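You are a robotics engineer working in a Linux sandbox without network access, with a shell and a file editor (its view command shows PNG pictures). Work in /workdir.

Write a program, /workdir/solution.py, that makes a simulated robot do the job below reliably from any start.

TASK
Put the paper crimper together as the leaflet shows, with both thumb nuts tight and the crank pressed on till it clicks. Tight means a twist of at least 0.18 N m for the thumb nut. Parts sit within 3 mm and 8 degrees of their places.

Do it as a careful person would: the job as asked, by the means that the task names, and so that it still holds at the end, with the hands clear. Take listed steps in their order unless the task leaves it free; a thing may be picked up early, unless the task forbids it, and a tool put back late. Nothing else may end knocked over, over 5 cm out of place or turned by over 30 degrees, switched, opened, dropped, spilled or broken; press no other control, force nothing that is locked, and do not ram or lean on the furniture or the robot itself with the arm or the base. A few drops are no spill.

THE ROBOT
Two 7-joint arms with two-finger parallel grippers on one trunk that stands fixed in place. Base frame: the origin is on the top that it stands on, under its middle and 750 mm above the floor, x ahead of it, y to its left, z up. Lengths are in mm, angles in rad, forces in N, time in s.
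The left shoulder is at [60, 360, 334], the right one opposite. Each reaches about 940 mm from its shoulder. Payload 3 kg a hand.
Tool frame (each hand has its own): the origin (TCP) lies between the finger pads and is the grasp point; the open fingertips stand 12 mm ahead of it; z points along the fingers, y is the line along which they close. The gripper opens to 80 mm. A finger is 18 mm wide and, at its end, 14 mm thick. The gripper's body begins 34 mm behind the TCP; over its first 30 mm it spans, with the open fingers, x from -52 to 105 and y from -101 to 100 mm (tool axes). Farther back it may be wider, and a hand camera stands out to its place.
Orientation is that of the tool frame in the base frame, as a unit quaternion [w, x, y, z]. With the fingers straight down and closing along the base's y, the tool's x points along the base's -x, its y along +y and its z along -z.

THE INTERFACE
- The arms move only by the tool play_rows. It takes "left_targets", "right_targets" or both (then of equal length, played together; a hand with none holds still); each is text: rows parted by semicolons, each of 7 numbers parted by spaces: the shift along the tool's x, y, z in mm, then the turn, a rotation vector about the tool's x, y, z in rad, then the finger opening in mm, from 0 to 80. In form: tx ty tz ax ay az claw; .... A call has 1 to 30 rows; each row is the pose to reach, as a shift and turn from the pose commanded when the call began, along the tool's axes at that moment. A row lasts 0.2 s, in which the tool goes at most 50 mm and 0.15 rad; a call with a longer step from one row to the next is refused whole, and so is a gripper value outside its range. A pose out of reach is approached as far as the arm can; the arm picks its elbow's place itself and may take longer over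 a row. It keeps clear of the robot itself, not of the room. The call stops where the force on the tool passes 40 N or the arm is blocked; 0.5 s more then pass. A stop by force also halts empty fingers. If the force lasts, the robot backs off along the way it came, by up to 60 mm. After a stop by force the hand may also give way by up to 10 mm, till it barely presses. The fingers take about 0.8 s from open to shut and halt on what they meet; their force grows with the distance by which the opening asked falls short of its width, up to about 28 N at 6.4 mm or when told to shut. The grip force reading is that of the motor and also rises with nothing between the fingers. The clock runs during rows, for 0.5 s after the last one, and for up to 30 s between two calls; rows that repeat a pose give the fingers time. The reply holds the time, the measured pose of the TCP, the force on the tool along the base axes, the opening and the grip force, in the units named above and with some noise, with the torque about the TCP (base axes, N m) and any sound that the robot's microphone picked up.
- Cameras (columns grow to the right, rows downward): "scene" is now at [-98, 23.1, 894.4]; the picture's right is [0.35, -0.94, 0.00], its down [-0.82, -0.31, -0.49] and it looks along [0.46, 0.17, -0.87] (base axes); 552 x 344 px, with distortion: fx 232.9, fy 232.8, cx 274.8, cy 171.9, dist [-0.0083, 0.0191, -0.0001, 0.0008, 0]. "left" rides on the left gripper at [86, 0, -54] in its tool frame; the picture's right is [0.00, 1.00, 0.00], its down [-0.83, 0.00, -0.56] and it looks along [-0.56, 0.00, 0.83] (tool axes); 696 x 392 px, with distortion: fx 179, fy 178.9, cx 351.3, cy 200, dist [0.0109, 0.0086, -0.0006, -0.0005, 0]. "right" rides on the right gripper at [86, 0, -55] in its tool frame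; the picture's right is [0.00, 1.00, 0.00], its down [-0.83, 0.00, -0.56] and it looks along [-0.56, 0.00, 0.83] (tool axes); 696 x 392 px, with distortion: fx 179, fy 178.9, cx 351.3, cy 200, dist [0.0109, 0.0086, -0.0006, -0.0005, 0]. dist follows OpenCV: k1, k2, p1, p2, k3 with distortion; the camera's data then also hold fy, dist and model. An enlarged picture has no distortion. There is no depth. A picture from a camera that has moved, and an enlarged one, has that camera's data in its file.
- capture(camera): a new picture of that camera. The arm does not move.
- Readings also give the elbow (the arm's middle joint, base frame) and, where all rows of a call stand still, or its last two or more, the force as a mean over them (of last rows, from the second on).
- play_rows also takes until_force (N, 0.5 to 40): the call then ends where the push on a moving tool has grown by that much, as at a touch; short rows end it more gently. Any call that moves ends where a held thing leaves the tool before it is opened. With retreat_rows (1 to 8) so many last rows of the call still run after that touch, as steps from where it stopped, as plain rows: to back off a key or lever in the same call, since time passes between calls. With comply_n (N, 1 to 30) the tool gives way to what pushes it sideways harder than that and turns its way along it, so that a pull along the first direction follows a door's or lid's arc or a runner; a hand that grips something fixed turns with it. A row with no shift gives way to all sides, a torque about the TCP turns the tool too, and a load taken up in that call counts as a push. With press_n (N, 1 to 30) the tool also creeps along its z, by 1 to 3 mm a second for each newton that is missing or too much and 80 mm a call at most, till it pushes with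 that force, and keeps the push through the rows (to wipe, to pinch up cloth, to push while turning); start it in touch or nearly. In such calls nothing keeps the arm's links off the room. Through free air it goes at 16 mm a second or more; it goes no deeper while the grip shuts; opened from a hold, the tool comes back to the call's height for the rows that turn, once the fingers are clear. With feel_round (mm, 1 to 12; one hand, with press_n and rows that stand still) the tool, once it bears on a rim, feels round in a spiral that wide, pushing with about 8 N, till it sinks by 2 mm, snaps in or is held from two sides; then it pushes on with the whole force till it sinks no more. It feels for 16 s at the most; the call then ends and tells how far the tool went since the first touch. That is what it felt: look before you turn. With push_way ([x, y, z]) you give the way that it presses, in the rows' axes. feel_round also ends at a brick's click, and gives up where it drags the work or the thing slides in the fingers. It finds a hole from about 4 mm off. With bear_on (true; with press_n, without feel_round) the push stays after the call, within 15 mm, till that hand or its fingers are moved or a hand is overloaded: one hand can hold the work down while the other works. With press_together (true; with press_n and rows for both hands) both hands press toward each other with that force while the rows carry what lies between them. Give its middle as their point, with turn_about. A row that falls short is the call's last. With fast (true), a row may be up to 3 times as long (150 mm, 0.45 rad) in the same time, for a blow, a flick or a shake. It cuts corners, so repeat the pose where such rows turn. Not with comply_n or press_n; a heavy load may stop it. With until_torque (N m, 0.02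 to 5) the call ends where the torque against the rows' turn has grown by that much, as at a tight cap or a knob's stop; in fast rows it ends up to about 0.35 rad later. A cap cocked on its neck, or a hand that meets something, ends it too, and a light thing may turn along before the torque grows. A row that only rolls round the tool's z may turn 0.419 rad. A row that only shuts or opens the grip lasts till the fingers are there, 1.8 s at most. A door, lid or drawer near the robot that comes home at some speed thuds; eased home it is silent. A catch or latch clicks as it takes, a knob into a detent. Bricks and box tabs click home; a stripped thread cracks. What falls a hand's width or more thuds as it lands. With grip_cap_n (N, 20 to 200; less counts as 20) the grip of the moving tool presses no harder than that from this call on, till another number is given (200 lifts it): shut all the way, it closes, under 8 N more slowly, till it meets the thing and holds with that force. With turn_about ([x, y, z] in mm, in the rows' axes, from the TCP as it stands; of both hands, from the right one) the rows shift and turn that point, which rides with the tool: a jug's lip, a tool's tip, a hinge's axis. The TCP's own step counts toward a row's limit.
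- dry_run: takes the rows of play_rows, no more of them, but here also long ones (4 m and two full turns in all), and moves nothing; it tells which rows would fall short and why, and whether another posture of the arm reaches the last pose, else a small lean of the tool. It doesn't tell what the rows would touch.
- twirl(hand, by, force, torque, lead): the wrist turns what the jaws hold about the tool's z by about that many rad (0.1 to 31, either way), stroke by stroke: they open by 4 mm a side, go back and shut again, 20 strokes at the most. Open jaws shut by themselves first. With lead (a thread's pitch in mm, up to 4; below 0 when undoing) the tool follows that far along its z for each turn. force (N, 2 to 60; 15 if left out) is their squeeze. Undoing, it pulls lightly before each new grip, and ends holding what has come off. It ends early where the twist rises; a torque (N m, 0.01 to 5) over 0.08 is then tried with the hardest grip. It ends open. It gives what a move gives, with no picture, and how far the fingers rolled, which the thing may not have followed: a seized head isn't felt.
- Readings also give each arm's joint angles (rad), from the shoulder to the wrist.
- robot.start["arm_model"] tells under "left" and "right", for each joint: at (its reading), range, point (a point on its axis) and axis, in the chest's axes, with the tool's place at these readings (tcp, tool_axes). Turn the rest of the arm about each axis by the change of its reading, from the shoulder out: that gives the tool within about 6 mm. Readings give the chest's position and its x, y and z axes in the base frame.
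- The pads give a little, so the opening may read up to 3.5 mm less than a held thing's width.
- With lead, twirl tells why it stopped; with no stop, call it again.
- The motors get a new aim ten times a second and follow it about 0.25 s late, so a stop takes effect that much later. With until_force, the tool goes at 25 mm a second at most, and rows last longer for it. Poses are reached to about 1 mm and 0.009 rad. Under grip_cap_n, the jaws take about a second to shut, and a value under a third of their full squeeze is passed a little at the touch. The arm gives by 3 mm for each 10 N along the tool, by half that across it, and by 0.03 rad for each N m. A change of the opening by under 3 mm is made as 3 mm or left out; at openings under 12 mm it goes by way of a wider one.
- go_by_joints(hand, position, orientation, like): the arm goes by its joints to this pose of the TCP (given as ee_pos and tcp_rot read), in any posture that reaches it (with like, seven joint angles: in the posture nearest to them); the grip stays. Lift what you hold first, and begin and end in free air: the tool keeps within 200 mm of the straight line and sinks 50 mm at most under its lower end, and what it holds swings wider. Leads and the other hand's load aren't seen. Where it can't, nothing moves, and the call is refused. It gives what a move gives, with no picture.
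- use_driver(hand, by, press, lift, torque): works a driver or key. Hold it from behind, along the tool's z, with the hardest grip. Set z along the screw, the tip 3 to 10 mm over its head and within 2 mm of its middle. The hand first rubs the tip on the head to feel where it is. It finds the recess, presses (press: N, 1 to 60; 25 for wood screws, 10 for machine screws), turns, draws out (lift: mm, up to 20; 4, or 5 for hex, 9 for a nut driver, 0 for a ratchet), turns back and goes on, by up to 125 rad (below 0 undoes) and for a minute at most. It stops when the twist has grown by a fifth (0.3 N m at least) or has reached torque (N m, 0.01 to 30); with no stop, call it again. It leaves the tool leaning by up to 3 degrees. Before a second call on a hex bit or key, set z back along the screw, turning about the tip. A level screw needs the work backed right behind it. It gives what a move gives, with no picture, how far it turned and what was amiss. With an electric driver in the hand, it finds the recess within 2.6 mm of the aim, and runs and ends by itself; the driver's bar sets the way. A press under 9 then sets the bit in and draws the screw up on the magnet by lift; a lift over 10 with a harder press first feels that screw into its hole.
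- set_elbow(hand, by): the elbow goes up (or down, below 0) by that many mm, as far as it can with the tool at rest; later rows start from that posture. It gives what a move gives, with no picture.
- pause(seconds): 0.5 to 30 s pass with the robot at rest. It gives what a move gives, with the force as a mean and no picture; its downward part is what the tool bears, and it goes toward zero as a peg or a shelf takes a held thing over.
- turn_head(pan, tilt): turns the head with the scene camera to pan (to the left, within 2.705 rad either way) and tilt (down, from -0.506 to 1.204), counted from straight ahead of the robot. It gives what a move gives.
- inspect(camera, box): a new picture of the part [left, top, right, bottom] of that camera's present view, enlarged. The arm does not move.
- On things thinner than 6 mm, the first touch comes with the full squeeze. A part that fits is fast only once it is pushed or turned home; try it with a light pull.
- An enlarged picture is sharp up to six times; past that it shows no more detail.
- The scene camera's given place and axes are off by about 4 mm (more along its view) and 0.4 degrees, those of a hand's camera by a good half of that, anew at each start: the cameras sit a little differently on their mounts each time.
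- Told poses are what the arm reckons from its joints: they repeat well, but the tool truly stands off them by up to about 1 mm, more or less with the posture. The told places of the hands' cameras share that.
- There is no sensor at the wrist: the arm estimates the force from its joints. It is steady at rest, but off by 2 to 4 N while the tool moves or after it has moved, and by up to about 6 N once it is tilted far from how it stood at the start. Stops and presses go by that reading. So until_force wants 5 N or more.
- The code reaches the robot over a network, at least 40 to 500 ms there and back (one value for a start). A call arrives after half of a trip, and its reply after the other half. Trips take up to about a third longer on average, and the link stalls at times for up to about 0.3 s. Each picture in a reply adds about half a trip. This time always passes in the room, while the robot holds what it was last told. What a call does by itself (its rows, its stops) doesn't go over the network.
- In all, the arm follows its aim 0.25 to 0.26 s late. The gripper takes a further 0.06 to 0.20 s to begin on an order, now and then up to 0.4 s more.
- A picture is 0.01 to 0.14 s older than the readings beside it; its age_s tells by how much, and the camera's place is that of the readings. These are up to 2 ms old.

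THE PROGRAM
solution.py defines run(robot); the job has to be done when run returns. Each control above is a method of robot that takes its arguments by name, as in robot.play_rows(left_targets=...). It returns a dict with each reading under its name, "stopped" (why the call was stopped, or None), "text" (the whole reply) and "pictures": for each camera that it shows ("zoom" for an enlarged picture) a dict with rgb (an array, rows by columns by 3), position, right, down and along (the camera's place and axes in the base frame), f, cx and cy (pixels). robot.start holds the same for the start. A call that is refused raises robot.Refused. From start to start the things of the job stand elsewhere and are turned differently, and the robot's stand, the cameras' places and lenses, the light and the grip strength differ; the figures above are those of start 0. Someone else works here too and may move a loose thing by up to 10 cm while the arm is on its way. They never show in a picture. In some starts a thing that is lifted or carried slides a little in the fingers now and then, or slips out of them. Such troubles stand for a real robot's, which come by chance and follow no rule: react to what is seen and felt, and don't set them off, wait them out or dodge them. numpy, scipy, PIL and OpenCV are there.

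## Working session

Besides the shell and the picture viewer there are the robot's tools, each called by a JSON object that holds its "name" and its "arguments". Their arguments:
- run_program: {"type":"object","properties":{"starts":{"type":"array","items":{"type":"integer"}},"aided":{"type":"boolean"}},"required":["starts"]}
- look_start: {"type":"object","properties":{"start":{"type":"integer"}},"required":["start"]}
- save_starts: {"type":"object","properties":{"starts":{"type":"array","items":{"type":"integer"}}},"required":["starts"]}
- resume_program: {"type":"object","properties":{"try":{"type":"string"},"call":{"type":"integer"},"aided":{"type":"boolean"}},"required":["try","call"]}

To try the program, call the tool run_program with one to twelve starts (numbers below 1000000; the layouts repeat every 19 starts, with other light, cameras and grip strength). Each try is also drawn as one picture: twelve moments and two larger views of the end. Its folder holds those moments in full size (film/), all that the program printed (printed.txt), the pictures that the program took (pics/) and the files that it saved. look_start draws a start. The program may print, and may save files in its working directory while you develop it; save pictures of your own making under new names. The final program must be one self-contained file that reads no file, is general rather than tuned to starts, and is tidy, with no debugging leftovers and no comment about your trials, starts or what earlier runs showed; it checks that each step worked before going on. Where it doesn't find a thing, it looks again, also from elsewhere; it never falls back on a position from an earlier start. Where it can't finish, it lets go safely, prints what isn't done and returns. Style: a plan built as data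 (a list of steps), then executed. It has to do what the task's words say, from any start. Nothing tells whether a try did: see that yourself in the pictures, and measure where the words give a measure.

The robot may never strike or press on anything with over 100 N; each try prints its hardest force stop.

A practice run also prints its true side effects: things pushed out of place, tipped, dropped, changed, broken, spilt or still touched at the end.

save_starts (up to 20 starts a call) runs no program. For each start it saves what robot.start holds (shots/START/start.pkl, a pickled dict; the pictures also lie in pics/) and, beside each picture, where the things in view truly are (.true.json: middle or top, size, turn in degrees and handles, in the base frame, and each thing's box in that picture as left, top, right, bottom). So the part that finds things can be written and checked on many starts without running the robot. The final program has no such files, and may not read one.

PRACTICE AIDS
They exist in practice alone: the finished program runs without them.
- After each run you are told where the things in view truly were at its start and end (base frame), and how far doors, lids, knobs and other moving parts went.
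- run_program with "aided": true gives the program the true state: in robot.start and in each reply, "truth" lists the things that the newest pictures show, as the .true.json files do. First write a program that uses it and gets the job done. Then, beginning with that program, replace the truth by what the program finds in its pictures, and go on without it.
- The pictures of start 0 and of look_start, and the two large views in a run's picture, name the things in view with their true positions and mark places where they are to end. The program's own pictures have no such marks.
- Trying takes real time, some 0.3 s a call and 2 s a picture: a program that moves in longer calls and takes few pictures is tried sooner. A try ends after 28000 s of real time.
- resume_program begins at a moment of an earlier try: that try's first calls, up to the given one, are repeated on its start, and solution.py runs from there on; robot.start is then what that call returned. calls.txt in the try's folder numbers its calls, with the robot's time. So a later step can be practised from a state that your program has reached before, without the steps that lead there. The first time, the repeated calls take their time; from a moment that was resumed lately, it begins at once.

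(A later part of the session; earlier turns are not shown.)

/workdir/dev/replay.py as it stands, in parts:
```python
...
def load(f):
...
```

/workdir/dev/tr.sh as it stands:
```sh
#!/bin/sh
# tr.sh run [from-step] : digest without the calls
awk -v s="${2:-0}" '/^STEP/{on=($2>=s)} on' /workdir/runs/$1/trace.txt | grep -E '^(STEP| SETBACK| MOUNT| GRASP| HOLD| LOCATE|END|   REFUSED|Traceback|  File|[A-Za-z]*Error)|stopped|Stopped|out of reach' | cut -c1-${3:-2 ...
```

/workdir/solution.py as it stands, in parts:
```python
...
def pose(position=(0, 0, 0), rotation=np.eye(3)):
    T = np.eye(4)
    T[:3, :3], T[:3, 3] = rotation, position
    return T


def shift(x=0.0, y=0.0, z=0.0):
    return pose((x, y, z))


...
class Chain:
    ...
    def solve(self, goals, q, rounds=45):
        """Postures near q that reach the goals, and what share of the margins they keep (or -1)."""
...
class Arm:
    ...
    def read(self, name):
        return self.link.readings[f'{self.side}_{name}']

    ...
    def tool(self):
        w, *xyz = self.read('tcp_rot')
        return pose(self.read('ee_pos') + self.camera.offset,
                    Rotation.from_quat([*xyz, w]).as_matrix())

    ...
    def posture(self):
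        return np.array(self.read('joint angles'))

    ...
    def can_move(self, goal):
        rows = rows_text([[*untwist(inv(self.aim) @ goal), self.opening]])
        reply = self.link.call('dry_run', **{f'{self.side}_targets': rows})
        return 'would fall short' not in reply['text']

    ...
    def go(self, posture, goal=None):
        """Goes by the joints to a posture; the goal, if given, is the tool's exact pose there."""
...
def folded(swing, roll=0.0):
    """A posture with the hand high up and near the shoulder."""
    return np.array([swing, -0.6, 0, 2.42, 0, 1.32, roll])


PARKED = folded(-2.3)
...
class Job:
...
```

```bash
cd /workdir; sh dev/tr.sh 025_start2 1 200; grep -n -B3 -A12 -m1 REFUSED runs/025_start0/trace.txt | cut -c1-260;  grep -n -B4 -m1 REFUSED runs/025_start1/trace.txt | cut -c1-260; grep MOUNT runs/025_start[01]/trace.txt
```

```text
STEP 1 calibrate the left camera call 14 t 16.0
 LOCATE o002_base True [316.89  38.79   0.7 ] lean 0.0 yaw -89.9 moved [-0.97  2.95  1.37] sup 0.81 mid [316.9  38.8  38.5] TRUE [315.0, 40.0, 38.0] yaw -90.0 tilt 0  0.0s
 LOCATE o003_base True [314.14  38.61   0.84] lean 0.0 yaw -89.8 moved [-2.75 -0.18  0.15] sup 0.75 mid [314.1  38.6  38.6] TRUE [315.0, 40.0, 38.0] yaw -90.0 tilt 0  0.0s
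 LOCATE o004_base True [313.39  40.98   0.61] lean 0.0 yaw -89.8 moved [-0.75  2.38 -0.24] sup 0.75 mid [313.4  41.   38.4] TRUE [315.0, 40.0, 38.0] yaw -90.0 tilt 0  0.0s
 MOUNT o005_mount [ 1.75 -1.94  0.8 ] [ 0.04 -0.07  0.13] [315.38  40.33  -0.92] lean 0.1 yaw -90.0 sup 0.83 pads 0.59
STEP 2 calibrate the right camera call 24 t 38.9
 LOCATE o006_base True [317.25  39.54   0.2 ] lean 0.0 yaw -90.2 moved [ 1.87 -0.79  0.2 ] sup 0.66 mid [317.2  39.5  38. ] TRUE [315.0, 40.0, 38.0] yaw -90.0 tilt 0  0.0s
 LOCATE o007_base True [315.05  38.9    0.37] lean 0.0 yaw -90.2 moved [-2.2  -0.64  0.16] sup 0.67 mid [315.   38.9  38.2] TRUE [315.0, 40.0, 38.0] yaw -90.0 tilt 0  0.0s
 LOCATE o008_base True [314.32  40.78   0.09] lean 0.0 yaw -90.2 moved [-0.73  1.88 -0.27] sup 0.71 mid [314.3  40.8  37.9] TRUE [315.0, 40.0, 38.0] yaw -90.0 tilt 0  0.0s
 MOUNT o009_mount [0.52 0.01 1.66] [-0.28  0.03  0.02] [315.83  40.56  -0.42] lean 0.0 yaw -90.2 sup 0.80 pads 0.71
STEP 3 idler roller on the white pin call 38 t 65.1
 GRASP idler roller ('right', 'grip', [0], 'w', 46, 'cant', 0, 'cost 0.1', 'direct', True, '[220.56 238.79  39.93]', '[ 0.01 -0.01 -1.  ]') 0.2s
 LOCATE o010_idler_roller True [221.14 238.54   5.86] lean 0.0 yaw 9.9 moved [ 0.32 -0.01 -0.07] sup 0.87 mid [221.1 238.5  30. ] TRUE [220.0, 238.0, 30.0] yaw -16.0 tilt 0  0.4s
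 LOCATE o011_drive_roller True [216.79 157.06   5.82] lean 13.6 yaw -115.2 moved [ 1.89 -0.27 -5.3 ] sup 0.83 mid [210.7 152.7  36.5] TRUE [210.0, 153.0, 36.0] yaw -115.0 tilt 14  0.4s
 GRASP idler roller ('right', 'grip', [0], 'w', 46, 'cant', 0, 'cost 0.0', 'direct', True, '[221.14 238.54  39.86]', '[-0. -0. -1.]') 0.2s
 LOCATE o012_base True [315.86  40.5   -0.37] lean 0.0 yaw -90.0 moved [ 0.03 -0.06 -0.37] sup 0.76 mid [315.9  40.5  37.4] TRUE [315.0, 40.0, 38.0] yaw -90.0 tilt 0  0.1s
 HOLD o013_held shift [-0.25 -0.1  -0.22] turn [-0.25  0.    0.11] sup 0.86 [316.44  61.85 100.39] lean 0.1 yaw -38.3 mid [316.5  61.8 124.5] TRUE [315.0, 61.0, 124.0] yaw -38.0 tilt 0
 LOCATE o014_base True [316.08  40.46   0.12] lean 0.0 yaw -90.3 moved [ 0.22 -0.04  0.49] sup 0.71 mid [316.1  40.5  37.9] TRUE [315.0, 40.0, 38.0] yaw -90.0 tilt 0  0.1s
 LOCATE o015_idler_roller True [315.95  61.91  16.89] lean 0.0 yaw -38.3 moved [ 0.01 -0.04  0.  ] sup 0.82 mid [315.9  61.9  41. ] TRUE [315.0, 61.0, 41.0] yaw -38.0 tilt 0 onbase [-21.45  -0.26  16.
STEP 4 drive roller on the pink pin call 70 t 115.0
 GRASP drive roller ('right', 'grip', [0], 'w', 46, 'cant', 0, 'cost 0.1', 'direct', True, '[210.26 152.4   38.86]', '[ 0.19  0.14 -0.97]') 0.3s
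 LOCATE o016_drive_roller True [216.87 158.11   5.35] lean 13.7 yaw -115.3 moved [ 0.08  1.05 -0.47] sup 0.89 mid [210.8 153.7  36.1] TRUE [210.0, 153.0, 36.0] yaw -115.0 tilt 14  0.0s
 GRASP drive roller ('right', 'grip', [0], 'w', 46, 'cant', 0, 'cost 0.1', 'direct', True, '[210.33 153.41  38.39]', '[ 0.19  0.14 -0.97]') 0.3s
 LOCATE o017_base True [316.03  40.99   0.12] lean 0.0 yaw -90.3 moved [-0.05  0.54  0.  ] sup 0.73 mid [316.   41.   37.9] TRUE [315.0, 40.0, 38.0] yaw -90.0 tilt 0  0.1s
 HOLD o018_held shift [ 0.28 -0.31  5.9 ] turn [-0.08  0.49 -0.13] sup 0.89 [316.29  18.4   93.66] lean 0.4 yaw -26.9 mid [316.4  18.6 125.3] TRUE [315.0, 18.0, 125.0] yaw -130.0 tilt 0
 LOCATE o019_base True [315.92  40.7    0.39] lean 0.0 yaw -90.3 moved [-0.11 -0.3   0.27] sup 0.65 mid [315.9  40.7  38.2] TRUE [315.0, 40.0, 38.0] yaw -90.0 tilt 0  0.1s
 LOCATE o020_drive_roller True [315.78  19.74  16.87] lean 0.0 yaw -27.0 moved [ 0.25  0.01 -0.39] sup 0.85 mid [315.8  19.7  48.5] TRUE [315.0, 19.0, 49.0] yaw -130.0 tilt 0 onbase [20.96 -0.04 16.48
END 103 164.7
49-STEP 3 idler roller on the white pin call 38 t 56.4
50- GRASP idler roller ('right', 'grip', [12], 'w', 46, 'cant', 0, 'cost 1.4', 'direct', True, '[189.95 380.86  42.81]', '[-0.44 -0.04 -0.9 ]') 0.3s
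51- SETBACK go_by_joints was refused: it found no way there; nothing moved
52:   REFUSED go_by_joints {'hand': 'right', 'like': [1.29, 0.81, 0.01, 1.44, 0.45, 0.86, -1.61], 'position': [217.03, 363.44, 117.97]} go_by_joints was refused: it found no way there; nothing moved
53-   39 t62 go_b like=[-0.9, -0.9, 0.0, 2.42, 0.0, 1.32, 0.0] positio=[264.2, -617.35, 521.04] -> r [264.6, -617.2, 521.2] F [-1.0, 0.7, -1.1] Tz 0.0 w 70.0 
54-   40 t63 go_b like=[-0.9, -0.6, 0.0, 2.42, 0.0, 1.32, 0.0] positio=[290.25, -650.18, 415.41] -> r [290.5, -650.5, 415.3] F [-0.5, -0.4, -1.0] Tz 0.05 w 70.0 
55-   41 t66 go_b like=[-2.3, -0.6, 0.0, 2.42, 0.0, 1.32, 0.0] positio=[-186.83, -636.22, 415.41] -> r [-186.7, -635.9, 415.5] F [-1.3, -1.9, -0.3] Tz -0.04 w 70.0 
56-   42 t67 turn pan=0.0 tilt=1.15 -> r [-186.4, -636.2, 415.5] F [-1.2, -1.8, -0.3] Tz -0.04 w 70.0 
57-   43 capture 
58- STOCK o010_survey missing []
59-      base [253.3   83.    -0.74] lean 0.4 yaw -89.8 mid [253.4  82.8  37.1] TRUE [254.0, 84.0, 38.0] yaw -89.0 tilt 0
60-      leaflet [398.66  99.44   1.84] lean 63.0 yaw -90.9 
61-      fittings board [ 262.27 -115.24   -0.1 ] lean 0.3 yaw -90.4 
62-      roller board [265.75 293.04   0.01] lean 0.1 yaw -90.4 
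63-      bridge [311.13 294.3   17.86] lean 0.7 yaw 89.4 mid [311.1 294.3  21.9] TRUE [310.0, 295.0, 22.0] yaw -90.0 tilt 0
64-      drive roller [180.28 260.83   5.93] lean 0.8 yaw -5.2 mid [179.9 260.6  37.5] TRUE [179.0, 261.0, 38.0] yaw -5.0 tilt 0
55- LOCATE o011_bridge True [361.38 242.8   18.17] lean 0.0 yaw 89.6 moved [ 1.8  -0.92  0.39] sup 0.67 mid [361.4 242.8  22.2] TRUE [360.0, 245.0, 22.0] yaw -90.0 tilt 0  0.4s
56- GRASP idler roller ('right', 'grip', [0], 'w', 46, 'cant', 0, 'cost 0.1', 'direct', True, '[266.36 328.23  39.33]', '[ 0.  0. -1.]') 0.2s
57-   44 t74 play right_t=2 rows ..0 0 0 0 0 0 53 -> r [267.1, 328.8, 123.0] F [0.1, 1.0, 0.2] Tz -0.05 w 53.1 
58- SETBACK go_by_joints was refused: it found no way there; nothing moved
59:   REFUSED go_by_joints {'hand': 'right', 'like': [1.27, 0.75, 0.01, 1.48, -0.01, 0.92, 0.6], 'position': [266.36, 328.23, 132.89]} go_by_joints was refused: it found no way there; nothing moved
runs/025_start0/trace.txt: MOUNT o005_mount [ 1.88  1.51 -2.41] [-0.2  -0.03  0.08] [253.    83.7   -0.82] lean 0.2 yaw -89.2 sup 0.80 pads 0.76
runs/025_start0/trace.txt: MOUNT o009_mount [ 0.29 -2.29 -3.64] [-0.07  0.21  0.17] [253.31  83.01  -4.54] lean 0.1 yaw -89.2 sup 0.85 pads 0.34
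runs/025_start1/trace.txt: MOUNT o005_mount [-1.15 -0.97 -0.86] [-0.17  0.13  0.26] [310.97  43.64  -0.96] lean 0.2 yaw -84.5 sup 0.79 pads 0.67
runs/025_start1/trace.txt: MOUNT o009_mount [-0.25 -0.53 -3.62] [-0.17 -0.09  0.03] [312.17  42.97  -1.43] lean 0.1 yaw -84.4 sup 0.80 pads 0.80
```

```bash
cd /workdir; grep -n -B12 -m1 REFUSED runs/025_start1/trace.txt | cut -c1-250; grep -B1 -h REFUSED runs/025_start1/trace.txt | grep REF | cut -c1-150; sed -n 36,48p runs/025_start0/trace.txt | cut -c1-200;  grep -n -A3 'GRASP' runs/025_start0/trace.txt | sed -n 5,12p | cut -c1-200
```

```text
47- LOCATE o008_base True [314.53  43.47  -4.58] lean 0.0 yaw -84.4 moved [ 2.53 -1.85  0.29] sup 0.76 mid [314.5  43.5  33.2] TRUE [311.0, 44.0, 38.0] yaw -84.0 tilt 0  0.0s
48- MOUNT o009_mount [-0.25 -0.53 -3.62] [-0.17 -0.09  0.03] [312.17  42.97  -1.43] lean 0.1 yaw -84.4 sup 0.80 pads 0.80
49-STEP 3 idler roller on the white pin call 38 t 63.6
50- GRASP idler roller ('right', 'grip', [0], 'w', 46, 'cant', 0, 'cost 0.1', 'direct', True, '[267.11 329.15  33.95]', '[-0.01 -0.01 -1.  ]') 0.2s
51-   39 t68 go_b like=[1.28, 0.77, -0.01, 1.47, 0.01, 0.9, 0.75] positio=[266.99, 329.06, 122.62] -> r [267.1, 329.1, 122.4] F [-0.7, 1.0, 0.9] Tz 0.05 w 69.9 
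52-   40 t69 play right_t=3 rows ..0 0 0 0 -0 -1.22 70 -> r [266.9, 328.7, 123.1] F [1.2, 0.9, -0.2] Tz -0.16 w 69.9 
53-   42 t71 play right_t=3 rows ..0 0 0 0 -0 1.22 70 -> r [267.4, 328.8, 123.1] F [0.7, 1.3, -0.1] Tz -0.05 w 69.9 
54- LOCATE o010_idler_roller True [266.36 328.23   5.33] lean 0.0 yaw 13.2 moved [-0.36 -0.61  5.37] sup 0.79 mid [266.4 328.2  29.4] TRUE [265.0, 329.0, 30.0] yaw 91.0 tilt 0  0.4s
55- LOCATE o011_bridge True [361.38 242.8   18.17] lean 0.0 yaw 89.6 moved [ 1.8  -0.92  0.39] sup 0.67 mid [361.4 242.8  22.2] TRUE [360.0, 245.0, 22.0] yaw -90.0 tilt 0  0.4s
56- GRASP idler roller ('right', 'grip', [0], 'w', 46, 'cant', 0, 'cost 0.1', 'direct', True, '[266.36 328.23  39.33]', '[ 0.  0. -1.]') 0.2s
57-   44 t74 play right_t=2 rows ..0 0 0 0 0 0 53 -> r [267.1, 328.8, 123.0] F [0.1, 1.0, 0.2] Tz -0.05 w 53.1 
58- SETBACK go_by_joints was refused: it found no way there; nothing moved
59:   REFUSED go_by_joints {'hand': 'right', 'like': [1.27, 0.75, 0.01, 1.48, -0.01, 0.92, 0.6], 'position': [266.36, 328.23, 132.89]} go_by_joints was refused: it found no way there; nothing moved
   REFUSED go_by_joints {'hand': 'right', 'like': [1.27, 0.75, 0.01, 1.48, -0.01, 0.92, 0.6], 'position': [266.36, 328.23, 132.89]} go_by_joints was r
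   REFUSED go_by_joints {'hand': 'right', 'like': [1.23, 0.75, 0.06, 1.48, -0.05, 0.92, -1.17], 'position': [266.17, 328.37, 133.14]} go_by_joints was
   REFUSED go_by_joints {'hand': 'right', 'like': [1.24, 0.75, 0.04, 1.48, -0.04, 0.92, -0.72], 'position': [266.16, 328.0, 132.54]} go_by_joints was 
   REFUSED go_by_joints {'hand': 'right', 'like': [1.19, 0.75, 0.12, 1.48, -0.1, 0.92, -2.49], 'position': [266.33, 328.28, 132.98]} go_by_joints was 
   REFUSED go_by_joints {'hand': 'right', 'like': [1.25, 0.75, 0.03, 1.48, -0.03, 0.92, -0.28], 'position': [266.29, 328.28, 133.22]} go_by_joints was
   26 t40 go_b like=[-0.9, -0.6, 0.0, 2.42, 0.0, 1.32, 0.0] positio=[290.37, 650.2, 419.13] -> l [290.4, 650.1, 419.0] F [0.2, -0.3, 1.0] Tz -0.1 w 70.0 
   27 t43 go_b like=[-2.3, -0.6, 0.0, 2.42, 0.0, 1.32, 0.0] positio=[-186.82, 636.34, 419.13] -> l [-187.0, 635.8, 418.8] F [1.1, -0.9, 2.0] Tz -0.08 w 70.0 
   28 t46 go_b like=[-0.6, -0.6, 0.0, 2.42, 0.0, 1.32, 0.0] positio=[365.72, -569.18, 419.95] -> r [365.7, -568.9, 419.9] F [-0.1, -0.8, 0.9] Tz -0.02 w 79.9 
   29 t48 play right_t=2 rows ..0 0 0 0 0 0 70 -> r [365.5, -569.1, 419.8] F [0.0, -0.7, 0.8] Tz -0.03 w 70.0 
   30 t51 go_b like=[0.95, -0.11, 0.2, 2.46, -0.08, 0.5, -1.4] positio=[276.67, 116.76, 274.15] -> r [276.7, 116.6, 273.8] F [-0.7, 0.2, -0.1] Tz 0.01 w 70.0 
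   31 t52 go_b like=[0.95, 0.19, 0.2, 2.46, -0.08, 0.5, -1.4] positio=[253.0, 83.7, 125.0] -> r [253.0, 84.0, 124.9] F [0.7, -2.0, -0.2] Tz 0.06 w 70.0 
   32 t53 play right_t=1 rows ..0 0 0 -0 0 -0 70 -> r [253.0, 84.0, 125.0] F [0.6, -1.5, 0.6] Tz 0.08 w 70.0 
   34 t55 play right_t=4 rows ..-0 -0 0 0 0 1.31 70 -> r [253.3, 83.9, 124.8] F [-1.7, -1.7, 0.2] Tz 0.1 w 70.0 
   36 t56 play right_t=4 rows ..0 0 0 0 0 1.31 70 -> r [253.1, 84.1, 124.6] F [-0.1, -1.4, -0.3] Tz 0.01 w 70.0 
 LOCATE o006_base True [250.5   85.87  -6.5 ] lean 0.0 yaw -89.1 moved [-2.5   2.17 -6.5 ] sup 0.75 mid [250.5  85.9  31.3] TRUE [254.0, 84.0, 38.0] yaw -89.0 tilt 0  0.0s
 LOCATE o007_base True [255.29  86.66  -6.83] lean 0.0 yaw -89.2 moved [ 4.79  0.79 -0.33] sup 0.73 mid [255.3  86.7  31. ] TRUE [254.0, 84.0, 38.0] yaw -89.0 tilt 0  0.2s
 LOCATE o008_base True [257.27  81.97  -6.48] lean 0.0 yaw -88.9 moved [ 1.97 -4.69  0.35] sup 0.78 mid [257.3  82.   31.3] TRUE [254.0, 84.0, 38.0] yaw -89.0 tilt 0  0.2s
 MOUNT o009_mount [ 0.29 -2.29 -3.64] [-0.07  0.21  0.17] [253.31  83.01  -4.54] lean 0.1 yaw -89.2 sup 0.85 pads 0.34
--
71: GRASP idler roller ('right', 'grip', [12], 'w', 46, 'cant', 0, 'cost 2.2', 'direct', True, '[189.99 380.91  42.66]', '[-0.46 -0.03 -0.89]') 0.5s
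72-   50 t77 go_b like=[-0.6, -0.6, 0.0, 2.42, 0.0, 1.32, 0.0] positio=[365.72, -569.18, 415.41] -> r [365.9, -568.6, 415.7] F [-0.8, -1.1, 0.0] Tz 0.09 w 70.0 
73- SETBACK the right arm has no clear route
74-   51 t78 go_b like=[-0.9, -0.6, 0.0, 2.42, 0.0, 1.32, 0.0] positio=[290.25, -650.18, 415.41] -> r [290.5, -650.1, 415.5] F [-0.4, 0.3, -1.8] Tz 0.08 w 70.0 
--
91: GRASP idler roller ('right', 'grip', [14], 'w', 46, 'cant', -10, 'cost 4.4', 'direct', True, '[189.81 379.7   42.67]', '[-0.48  0.01 -0.88]') 1.1s
92-   61 t93 go_b like=[-0.6, -0.6, 0.0, 2.42, 0.0, 1.32, 0.0] positio=[365.72, -569.18, 415.41] -> r [366.1, -569.0, 415.0] F [-1.9, -0.3, 0.3] Tz -0.05 w 70.0 
--
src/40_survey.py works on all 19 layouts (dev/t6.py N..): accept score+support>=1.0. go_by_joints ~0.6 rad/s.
```

View /workdir/runs/025_start1/film.png

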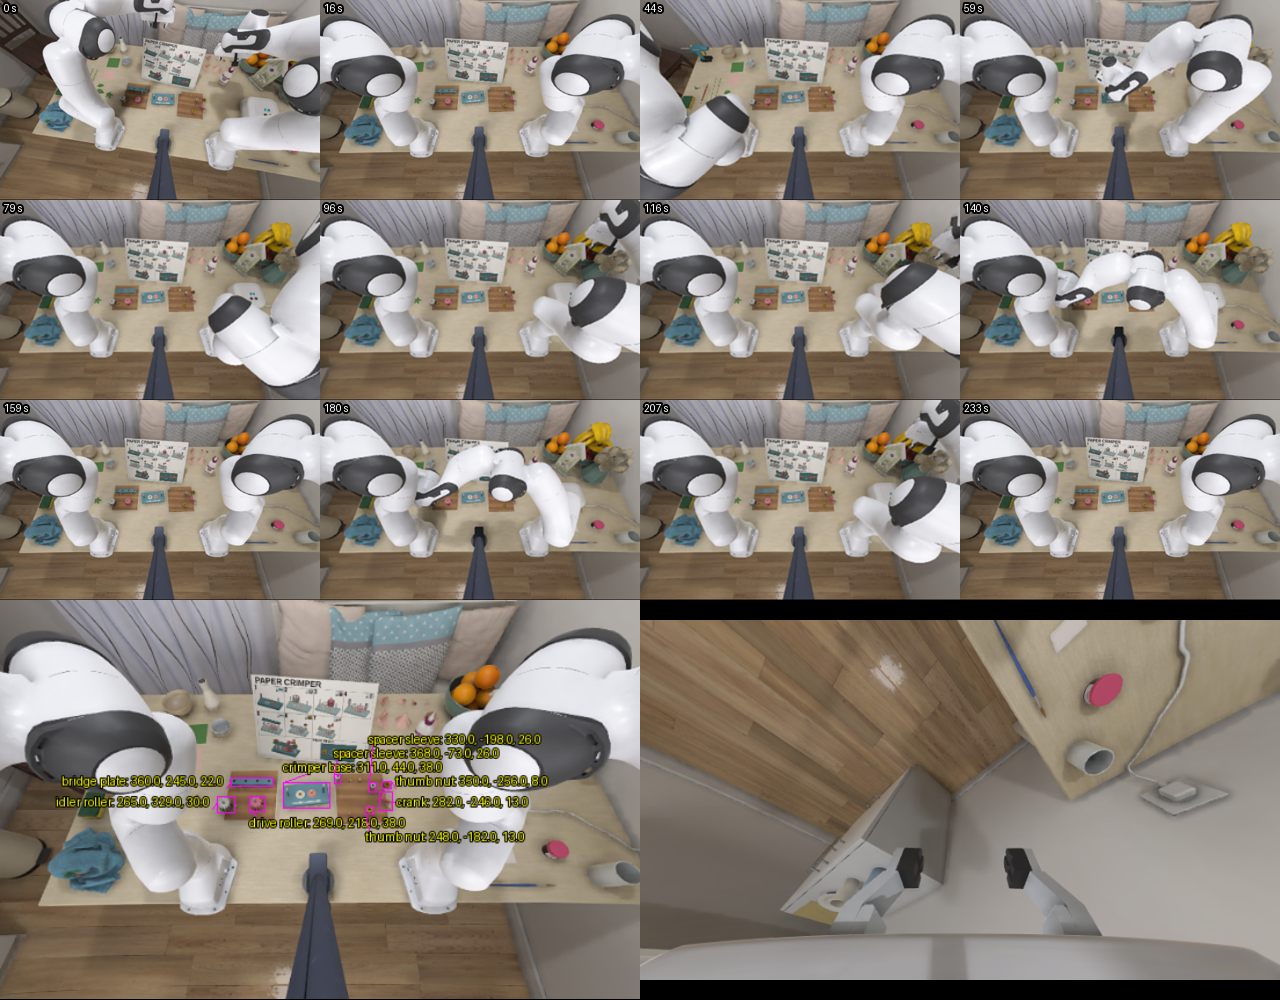

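```bash
cd /workdir; cat src/*.py > solution.py; cat >> solution.py <<'EOF'

import pickle
def run(robot):
    st = pickle.load(open('/workdir/runs/025_start1/state_03.pkl','rb'))
    class S:
        start = st['start']
        def __getattr__(s,k): return getattr(robot,k)
    job = Job(S()); job.link.readings = robot.start
    L, R = job.arms['left'], job.arms['right']
    def attempt(name, q):
        try:
            t=job.link.readings['clock']; R.go(np.array(q)); print(name, 'ok', R.read('ee_pos'), R.posture.round(2), round(job.link.readings['clock']-t,1))
        except Setback as e: print(name, e)
    A = [1.27, 0.75, 0.01, 1.48, -0.01, 0.92, 0.6]
    attempt('A parked', A)
    R.aim = R.tool
    print('can', R.can_move(shift(z=10) @ R.aim), R.can_move(shift(z=40) @ R.aim))
    L.go(folded(-1.1))
    attempt('A standby', A)
    attempt('B standby', [1.29, 0.81, 0.01, 1.44, 0.45, 0.86, -1.61])
    attempt('C standby', [1.29, 0.61, 0.01, 1.44, 0.45, 0.86, -1.61])
    attempt('D standby', [1.4, 0.61, 0.01, 1.54, 0., 0.86, -1.61])
EOF
```

```text
(no output)
```

{"name": "resume_program", "arguments": {"try": "025_start1", "call": 44}}

```text
start 1: the program crashed; ended at 75 s after 4 calls; force stops 0; side effects: none; picture: runs/026_start1/film.png
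truly, at the start (base frame, mm): crimper base middle [311.0, 44.0, 38.0], turned -84.0 degrees; idler roller middle [265.0, 329.0, 30.0], turned 91.0 degrees; drive roller middle [269.0, 218.0, 38.0], turned -41.0 degrees; spacer sleeve middle [368.0, -73.0, 26.0], turned -91.0 degrees; spacer sleeve middle [330.0, -198.0, 26.0], turned 19.0 degrees; bridge plate middle [360.0, 245.0, 22.0], turned -90.0 degrees; thumb nut middle [248.0, -182.0, 13.0], turned 157.0 degrees; thumb nut middle [350.0, -256.0, 8.0], turned -166.0 degrees; crank middle [282.0, -246.0, 13.0], turned -113.0 degrees; glue nozzle middle [530.0, -395.0, 169.0], turned to 120.0 degrees (shut 0.0, open 120.0); glue bottle collar middle [530.0, -395.0, 150.0], turned -128.0 degrees; glue bottle middle [530.0, -395.0, 78.0], turned -128.0 degrees; narrow three-petal cone middle [650.0, -360.0, 27.0], its own corners [[624.0, -332.0, 2.0], [638.0, -398.0, 2.0], [675.0, -388.0, 2.0], [680.0, -333.0, 1.0]], 67% lying open; flattened three-petal cone middle [650.0, -260.0, 12.0], its own corners [[642.0, -239.0, 1.0], [615.0, -288.0, 0.0], [701.0, -304.0, 5.0], [647.0, -238.0, 3.0]], 64% lying open; wide three-petal cone middle [650.0, -460.0, 18.0], its own corners [[614.0, -426.0, 16.0], [622.0, -500.0, 9.0], [641.0, -499.0, 30.0], [675.0, -454.0, 3.0]], 52% lying open; crimper leaflet middle [546.0, 21.0, 133.0], turned -96.0 degrees
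truly, at the end (base frame, mm): crimper base middle [311.0, 44.0, 38.0], turned -84.0 degrees; idler roller middle [265.0, 329.0, 30.0], turned 91.0 degrees; drive roller middle [269.0, 218.0, 38.0], turned -41.0 degrees; bridge plate middle [360.0, 245.0, 22.0], turned -90.0 degrees; roller board middle [315.0, 245.0, 11.0], turned -90.0 degrees; paper calyx middle [288.0, 451.0, 17.0], its own corners [[267.0, 472.0, 0.0], [262.0, 437.0, 0.0], [294.0, 422.0, 0.0], [302.0, 478.0, 0.0]], 100% lying open; large paper leaf middle [307.0, 535.0, 3.0], its own corners [[284.0, 542.0, 9.0], [294.0, 502.0, 3.0], [329.0, 526.0, 8.0], [315.0, 577.0, 1.0]], 100% lying open; medium paper leaf middle [255.0, 550.0, 2.0], its own corners [[247.0, 587.0, 1.0], [235.0, 541.0, 8.0], [267.0, 522.0, 3.0], [275.0, 557.0, 8.0]], 100% lying open; small paper leaf middle [358.0, 545.0, 2.0], its own corners [[349.0, 576.0, 1.0], [342.0, 536.0, 7.0], [366.0, 514.0, 0.0], [375.0, 552.0, 7.0]], 100% lying open; paper square middle [470.0, 510.0, 1.0], its own corners [[417.0, 556.0, 0.0], [424.0, 457.0, 1.0], [523.0, 464.0, 0.0], [516.0, 563.0, 1.0]], 100% lying open; rose stem middle [380.0, 620.0, 2.0], turned 0.0 degrees; glue dish middle [610.0, 395.0, 18.0], turned -90.0 degrees; rose stem middle [380.0, 655.0, 2.0], turned 2.0 degrees; paper square middle [595.0, 510.0, 0.0], its own corners [[542.0, 556.0, 0.0], [549.0, 457.0, 0.0], [648.0, 464.0, 0.0], [641.0, 563.0, 0.0]], 100% lying open; crimper leaflet middle [546.0, 21.0, 133.0], turned -96.0 degrees
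truly, parts that move: glue nozzle turns from 0 (shut) to 120 (open) degrees: 120 at the start, 120 to 120 on the way, 120 at the end
A parked go_by_joints was refused: it found no way there; nothing moved
can True True
Traceback (most recent call last):
  File "solution.py", line 1684, in run
    L.go(folded(-1.1))
    ~~~~^^^^^^^^^^^^^^
  File "solution.py", line 808, in go
    reply = self.link.call('go_by_joints', hand=self.side, like=list(map(float, posture)),
  File "solution.py", line 644, in call
    raise Setback(f'{control} was refused: {refusal}') from None
<run_path>.Setback: go_by_joints was refused: it found no way there; nothing moved
```

```bash
cd /workdir; python3 - <<'EOF'
s=open('solution.py').read()
s=s.replace("    L.go(folded(-1.1))\n","    attempt('away', folded(0.3, 0.6))\n    L.go(folded(-1.1))\n")
s+="""    attempt('E', [1.5, 0.7, 0.01, 1.5, 0., 0.86, -1.61])
    attempt('F', [1.45, 0.85, 0.01, 1.35, 0., 0.86, 0])
    print(L.read('elbow'), R.read('elbow'))
"""
open('solution.py','w').write(s)
EOF
```

```text
(no output)
```

{"name": "resume_program", "arguments": {"try": "025_start1", "call": 44}}

```text
start 1: the program ran to its end; ended at 83 s after 11 calls; force stops 0; side effects: none; picture: runs/027_start1/film.png
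truly, at the start (base frame, mm): crimper base middle [311.0, 44.0, 38.0], turned -84.0 degrees; idler roller middle [265.0, 329.0, 30.0], turned 91.0 degrees; drive roller middle [269.0, 218.0, 38.0], turned -41.0 degrees; spacer sleeve middle [368.0, -73.0, 26.0], turned -91.0 degrees; spacer sleeve middle [330.0, -198.0, 26.0], turned 19.0 degrees; bridge plate middle [360.0, 245.0, 22.0], turned -90.0 degrees; thumb nut middle [248.0, -182.0, 13.0], turned 157.0 degrees; thumb nut middle [350.0, -256.0, 8.0], turned -166.0 degrees; crank middle [282.0, -246.0, 13.0], turned -113.0 degrees; glue nozzle middle [530.0, -395.0, 169.0], turned to 120.0 degrees (shut 0.0, open 120.0); glue bottle collar middle [530.0, -395.0, 150.0], turned -128.0 degrees; glue bottle middle [530.0, -395.0, 78.0], turned -128.0 degrees; narrow three-petal cone middle [650.0, -360.0, 27.0], its own corners [[624.0, -332.0, 2.0], [638.0, -398.0, 2.0], [675.0, -388.0, 2.0], [680.0, -333.0, 1.0]], 67% lying open; flattened three-petal cone middle [650.0, -260.0, 12.0], its own corners [[642.0, -239.0, 1.0], [615.0, -288.0, 0.0], [701.0, -304.0, 5.0], [647.0, -238.0, 3.0]], 64% lying open; wide three-petal cone middle [650.0, -460.0, 18.0], its own corners [[614.0, -426.0, 16.0], [622.0, -500.0, 9.0], [641.0, -499.0, 30.0], [675.0, -454.0, 3.0]], 52% lying open; crimper leaflet middle [546.0, 21.0, 133.0], turned -96.0 degrees
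truly, at the end (base frame, mm): crimper base middle [311.0, 44.0, 38.0], turned -84.0 degrees; idler roller middle [265.0, 329.0, 30.0], turned 91.0 degrees; drive roller middle [269.0, 218.0, 38.0], turned -41.0 degrees; spacer sleeve middle [368.0, -73.0, 26.0], turned -91.0 degrees; spacer sleeve middle [330.0, -198.0, 26.0], turned 19.0 degrees; bridge plate middle [360.0, 245.0, 22.0], turned -90.0 degrees; thumb nut middle [248.0, -182.0, 13.0], turned 157.0 degrees; thumb nut middle [350.0, -256.0, 8.0], turned -166.0 degrees; crank middle [282.0, -246.0, 13.0], turned -113.0 degrees; glue nozzle middle [530.0, -395.0, 169.0], turned to 120.0 degrees (shut 0.0, open 120.0); glue bottle collar middle [530.0, -395.0, 150.0], turned -128.0 degrees; glue bottle middle [530.0, -395.0, 78.0], turned -128.0 degrees; blue t-shirt middle [71.0, 743.0, 32.0], its own corners (two of the hem, then the upper outer ends) [[75.0, 664.0, 1.0], [67.0, 736.0, 1.0], [169.0, 792.0, 1.0], [-6.0, 688.0, 1.0]], the middle of its top edge [93.0, 827.0, 5.0], 21% lying open; fittings board middle [302.0, -159.0, 12.0], turned -89.0 degrees
truly, parts that move: glue nozzle turns from 0 (shut) to 120 (open) degrees: 120 at the start, 120 to 120 on the way, 120 at the end
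A parked go_by_joints was refused: it found no way there; nothing moved
can True True
away ok [414.3, -250.6, 419.5] [ 0.29 -0.6   0.    2.42  0.    1.32  0.6 ] 4.1
A standby go_by_joints was refused: it found no way there; nothing moved
B standby go_by_joints was refused: it found no way there; nothing moved
C standby go_by_joints was refused: it found no way there; nothing moved
D standby go_by_joints was refused: it found no way there; nothing moved
E go_by_joints was refused: it found no way there; nothing moved
F go_by_joints was refused: it found no way there; nothing moved
[5.9, 264.9, 642.0] [-45.9, -391.9, 641.1]
```

```bash
cd /workdir; cat src/*.py > solution.py; cat >> solution.py <<'EOF'

import pickle
def run(robot):
    st = pickle.load(open('/workdir/runs/025_start1/state_03.pkl','rb'))
    class S:
        start = st['start']
        def __getattr__(s,k): return getattr(robot,k)
    job = Job(S()); job.link.readings = robot.start
    L, R = job.arms['left'], job.arms['right']
    R.aim = R.tool
    A = np.array([1.27, 0.75, 0.01, 1.48, -0.01, 0.92, 0.6])
    R0 = R.tool[:3,:3]
    def sol(p):
        G = pose(p, R0); return R.chain.solve(G[None], A[None])[0][0], G
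    home = sol((300, 100, 150))
    f=open('scan.txt','w')
    for left in (PARKED, folded(-1.1), np.array([-1.7,0.1,0,2.0,0,1.0,0])):
        R.go(*home); L.go(left); print('left', L.read('elbow'), file=f)
        for x, z in ((266,123),(266,140),(266,200),(220,123),(320,140)):
            res=[]
            for y in (380,355,330,305,280,250,220):
                try:
                    R.go(*sol((x,y,z))); res=(y, R.read('elbow'), R.posture.round(2)); R.go(*home); break
                except Setback as e: pass
            print(x,z,res,file=f,flush=True)
EOF
```

```text
(no output)
```

{"name": "resume_program", "arguments": {"try": "025_start1", "call": 44}}

```text
start 1: the program ran to its end; ended at 166 s after 99 calls; force stops 0; side effects: none; picture: runs/028_start1/film.png
truly, at the start (base frame, mm): crimper base middle [311.0, 44.0, 38.0], turned -84.0 degrees; idler roller middle [265.0, 329.0, 30.0], turned 91.0 degrees; drive roller middle [269.0, 218.0, 38.0], turned -41.0 degrees; spacer sleeve middle [368.0, -73.0, 26.0], turned -91.0 degrees; spacer sleeve middle [330.0, -198.0, 26.0], turned 19.0 degrees; bridge plate middle [360.0, 245.0, 22.0], turned -90.0 degrees; thumb nut middle [248.0, -182.0, 13.0], turned 157.0 degrees; thumb nut middle [350.0, -256.0, 8.0], turned -166.0 degrees; crank middle [282.0, -246.0, 13.0], turned -113.0 degrees; glue nozzle middle [530.0, -395.0, 169.0], turned to 120.0 degrees (shut 0.0, open 120.0); glue bottle collar middle [530.0, -395.0, 150.0], turned -128.0 degrees; glue bottle middle [530.0, -395.0, 78.0], turned -128.0 degrees; narrow three-petal cone middle [650.0, -360.0, 27.0], its own corners [[624.0, -332.0, 2.0], [638.0, -398.0, 2.0], [675.0, -388.0, 2.0], [680.0, -333.0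, 1.0]], 67% lying open; flattened three-petal cone middle [650.0, -260.0, 12.0], its own corners [[642.0, -239.0, 1.0], [615.0, -288.0, 0.0], [701.0, -304.0, 5.0], [647.0, -238.0, 3.0]], 64% lying open; wide three-petal cone middle [650.0, -460.0, 18.0], its own corners [[614.0, -426.0, 16.0], [622.0, -500.0, 9.0], [641.0, -499.0, 30.0], [675.0, -454.0, 3.0]], 52% lying open; crimper leaflet middle [546.0, 21.0, 133.0], turned -96.0 degrees
truly, at the end (base frame, mm): crimper base middle [311.0, 44.0, 38.0], turned -84.0 degrees; idler roller middle [265.0, 329.0, 30.0], turned 91.0 degrees; drive roller middle [269.0, 218.0, 38.0], turned -41.0 degrees; spacer sleeve middle [368.0, -73.0, 26.0], turned -91.0 degrees; spacer sleeve middle [330.0, -198.0, 26.0], turned 19.0 degrees; bridge plate middle [360.0, 245.0, 22.0], turned -90.0 degrees; thumb nut middle [248.0, -182.0, 13.0], turned 157.0 degrees; thumb nut middle [350.0, -256.0, 8.0], turned -166.0 degrees; crank middle [282.0, -246.0, 13.0], turned -113.0 degrees; roller board middle [315.0, 245.0, 11.0], turned -90.0 degrees; crimper leaflet middle [546.0, 21.0, 133.0], turned -96.0 degrees; fittings board middle [302.0, -159.0, 12.0], turned -89.0 degrees; blue t-shirt middle [71.0, 743.0, 32.0], its own corners (two of the hem, then the upper outer ends) [[75.0, 664.0, 1.0], [67.0, 736.0, 1.0], [169.0, 792.0, 1.0], [-6.0, 688.0, 1.0]], the middle of its top edge [93.0, 827.0, 5.0], 21% lying open; paper calyx middle [288.0, 451.0, 17.0], its own corners [[267.0, 472.0, 0.0], [262.0, 437.0, 0.0], [294.0, 422.0, 0.0], [302.0, 478.0, 0.0]], 100% lying open; glue dish middle [610.0, 395.0, 18.0], turned -90.0 degrees
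truly, parts that move: glue nozzle turns from 0 (shut) to 120 (open) degrees: 120 at the start, 120 to 120 on the way, 120 at the end
```

```bash
cd /workdir; cat runs/028_start1/scan.txt
```

```text
left [125.1, 268.9, 641.0]
266 123 (305, [142.1, -105.9, 523.1], array([ 1.25,  0.7 ,  0.02,  1.6 , -0.01,  0.85,  0.76]))
266 140 (280, [136.1, -125.1, 548.0], array([1.26, 0.6 , 0.  , 1.71, 0.  , 0.83, 0.74]))
266 200 (250, [130.9, -166.0, 587.1], array([ 1.2 ,  0.43,  0.05,  1.83, -0.02,  0.89,  0.74]))
220 123 (305, [119.0, -107.0, 531.9], array([ 1.35,  0.66, -0.02,  1.66,  0.02,  0.82,  0.8 ]))
320 140 (355, [164.1, -80.1, 466.1], array([ 1.22,  0.9 ,  0.01,  1.19, -0.  ,  1.05,  0.7 ]))
left [5.9, 264.1, 642.0]
266 123 (220, [131.1, -149.8, 574.1], array([ 1.26,  0.49, -0.03,  1.97,  0.02,  0.69,  0.69]))
266 140 (220, [131.9, -159.1, 582.1], array([1.23, 0.46, 0.  , 1.97, 0.  , 0.72, 0.7 ]))
266 200 (250, [131.0, -164.9, 585.8], array([ 1.2 ,  0.43,  0.04,  1.82, -0.02,  0.89,  0.74]))
220 123 (220, [118.0, -155.1, 582.0], array([ 1.29,  0.45,  0.01,  2.02, -0.01,  0.67,  0.78]))
320 140 (250, [152.1, -135.9, 552.8], array([ 1.19,  0.58, -0.03,  1.76,  0.03,  0.81,  0.63]))
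left [49.9, 474.1, 640.0]
266 123 (280, [137.2, -118.1, 540.0], array([ 1.26,  0.63, -0.  ,  1.71,  0.01,  0.8 ,  0.73]))
266 140 (280, [136.0, -124.8, 548.1], array([1.26, 0.6 , 0.  , 1.72, 0.  , 0.83, 0.74]))
266 200 (305, [134.1, -128.0, 552.0], array([ 1.25,  0.58,  0.02,  1.58, -0.01,  0.98,  0.75]))
220 123 (250, [119.0, -138.8, 567.0], array([1.31, 0.52, 0.01, 1.91, 0.  , 0.71, 0.79]))
320 140 (305, [160.9, -107.9, 515.1], array([ 1.18,  0.73,  0.02,  1.5 , -0.01,  0.92,  0.68]))
```

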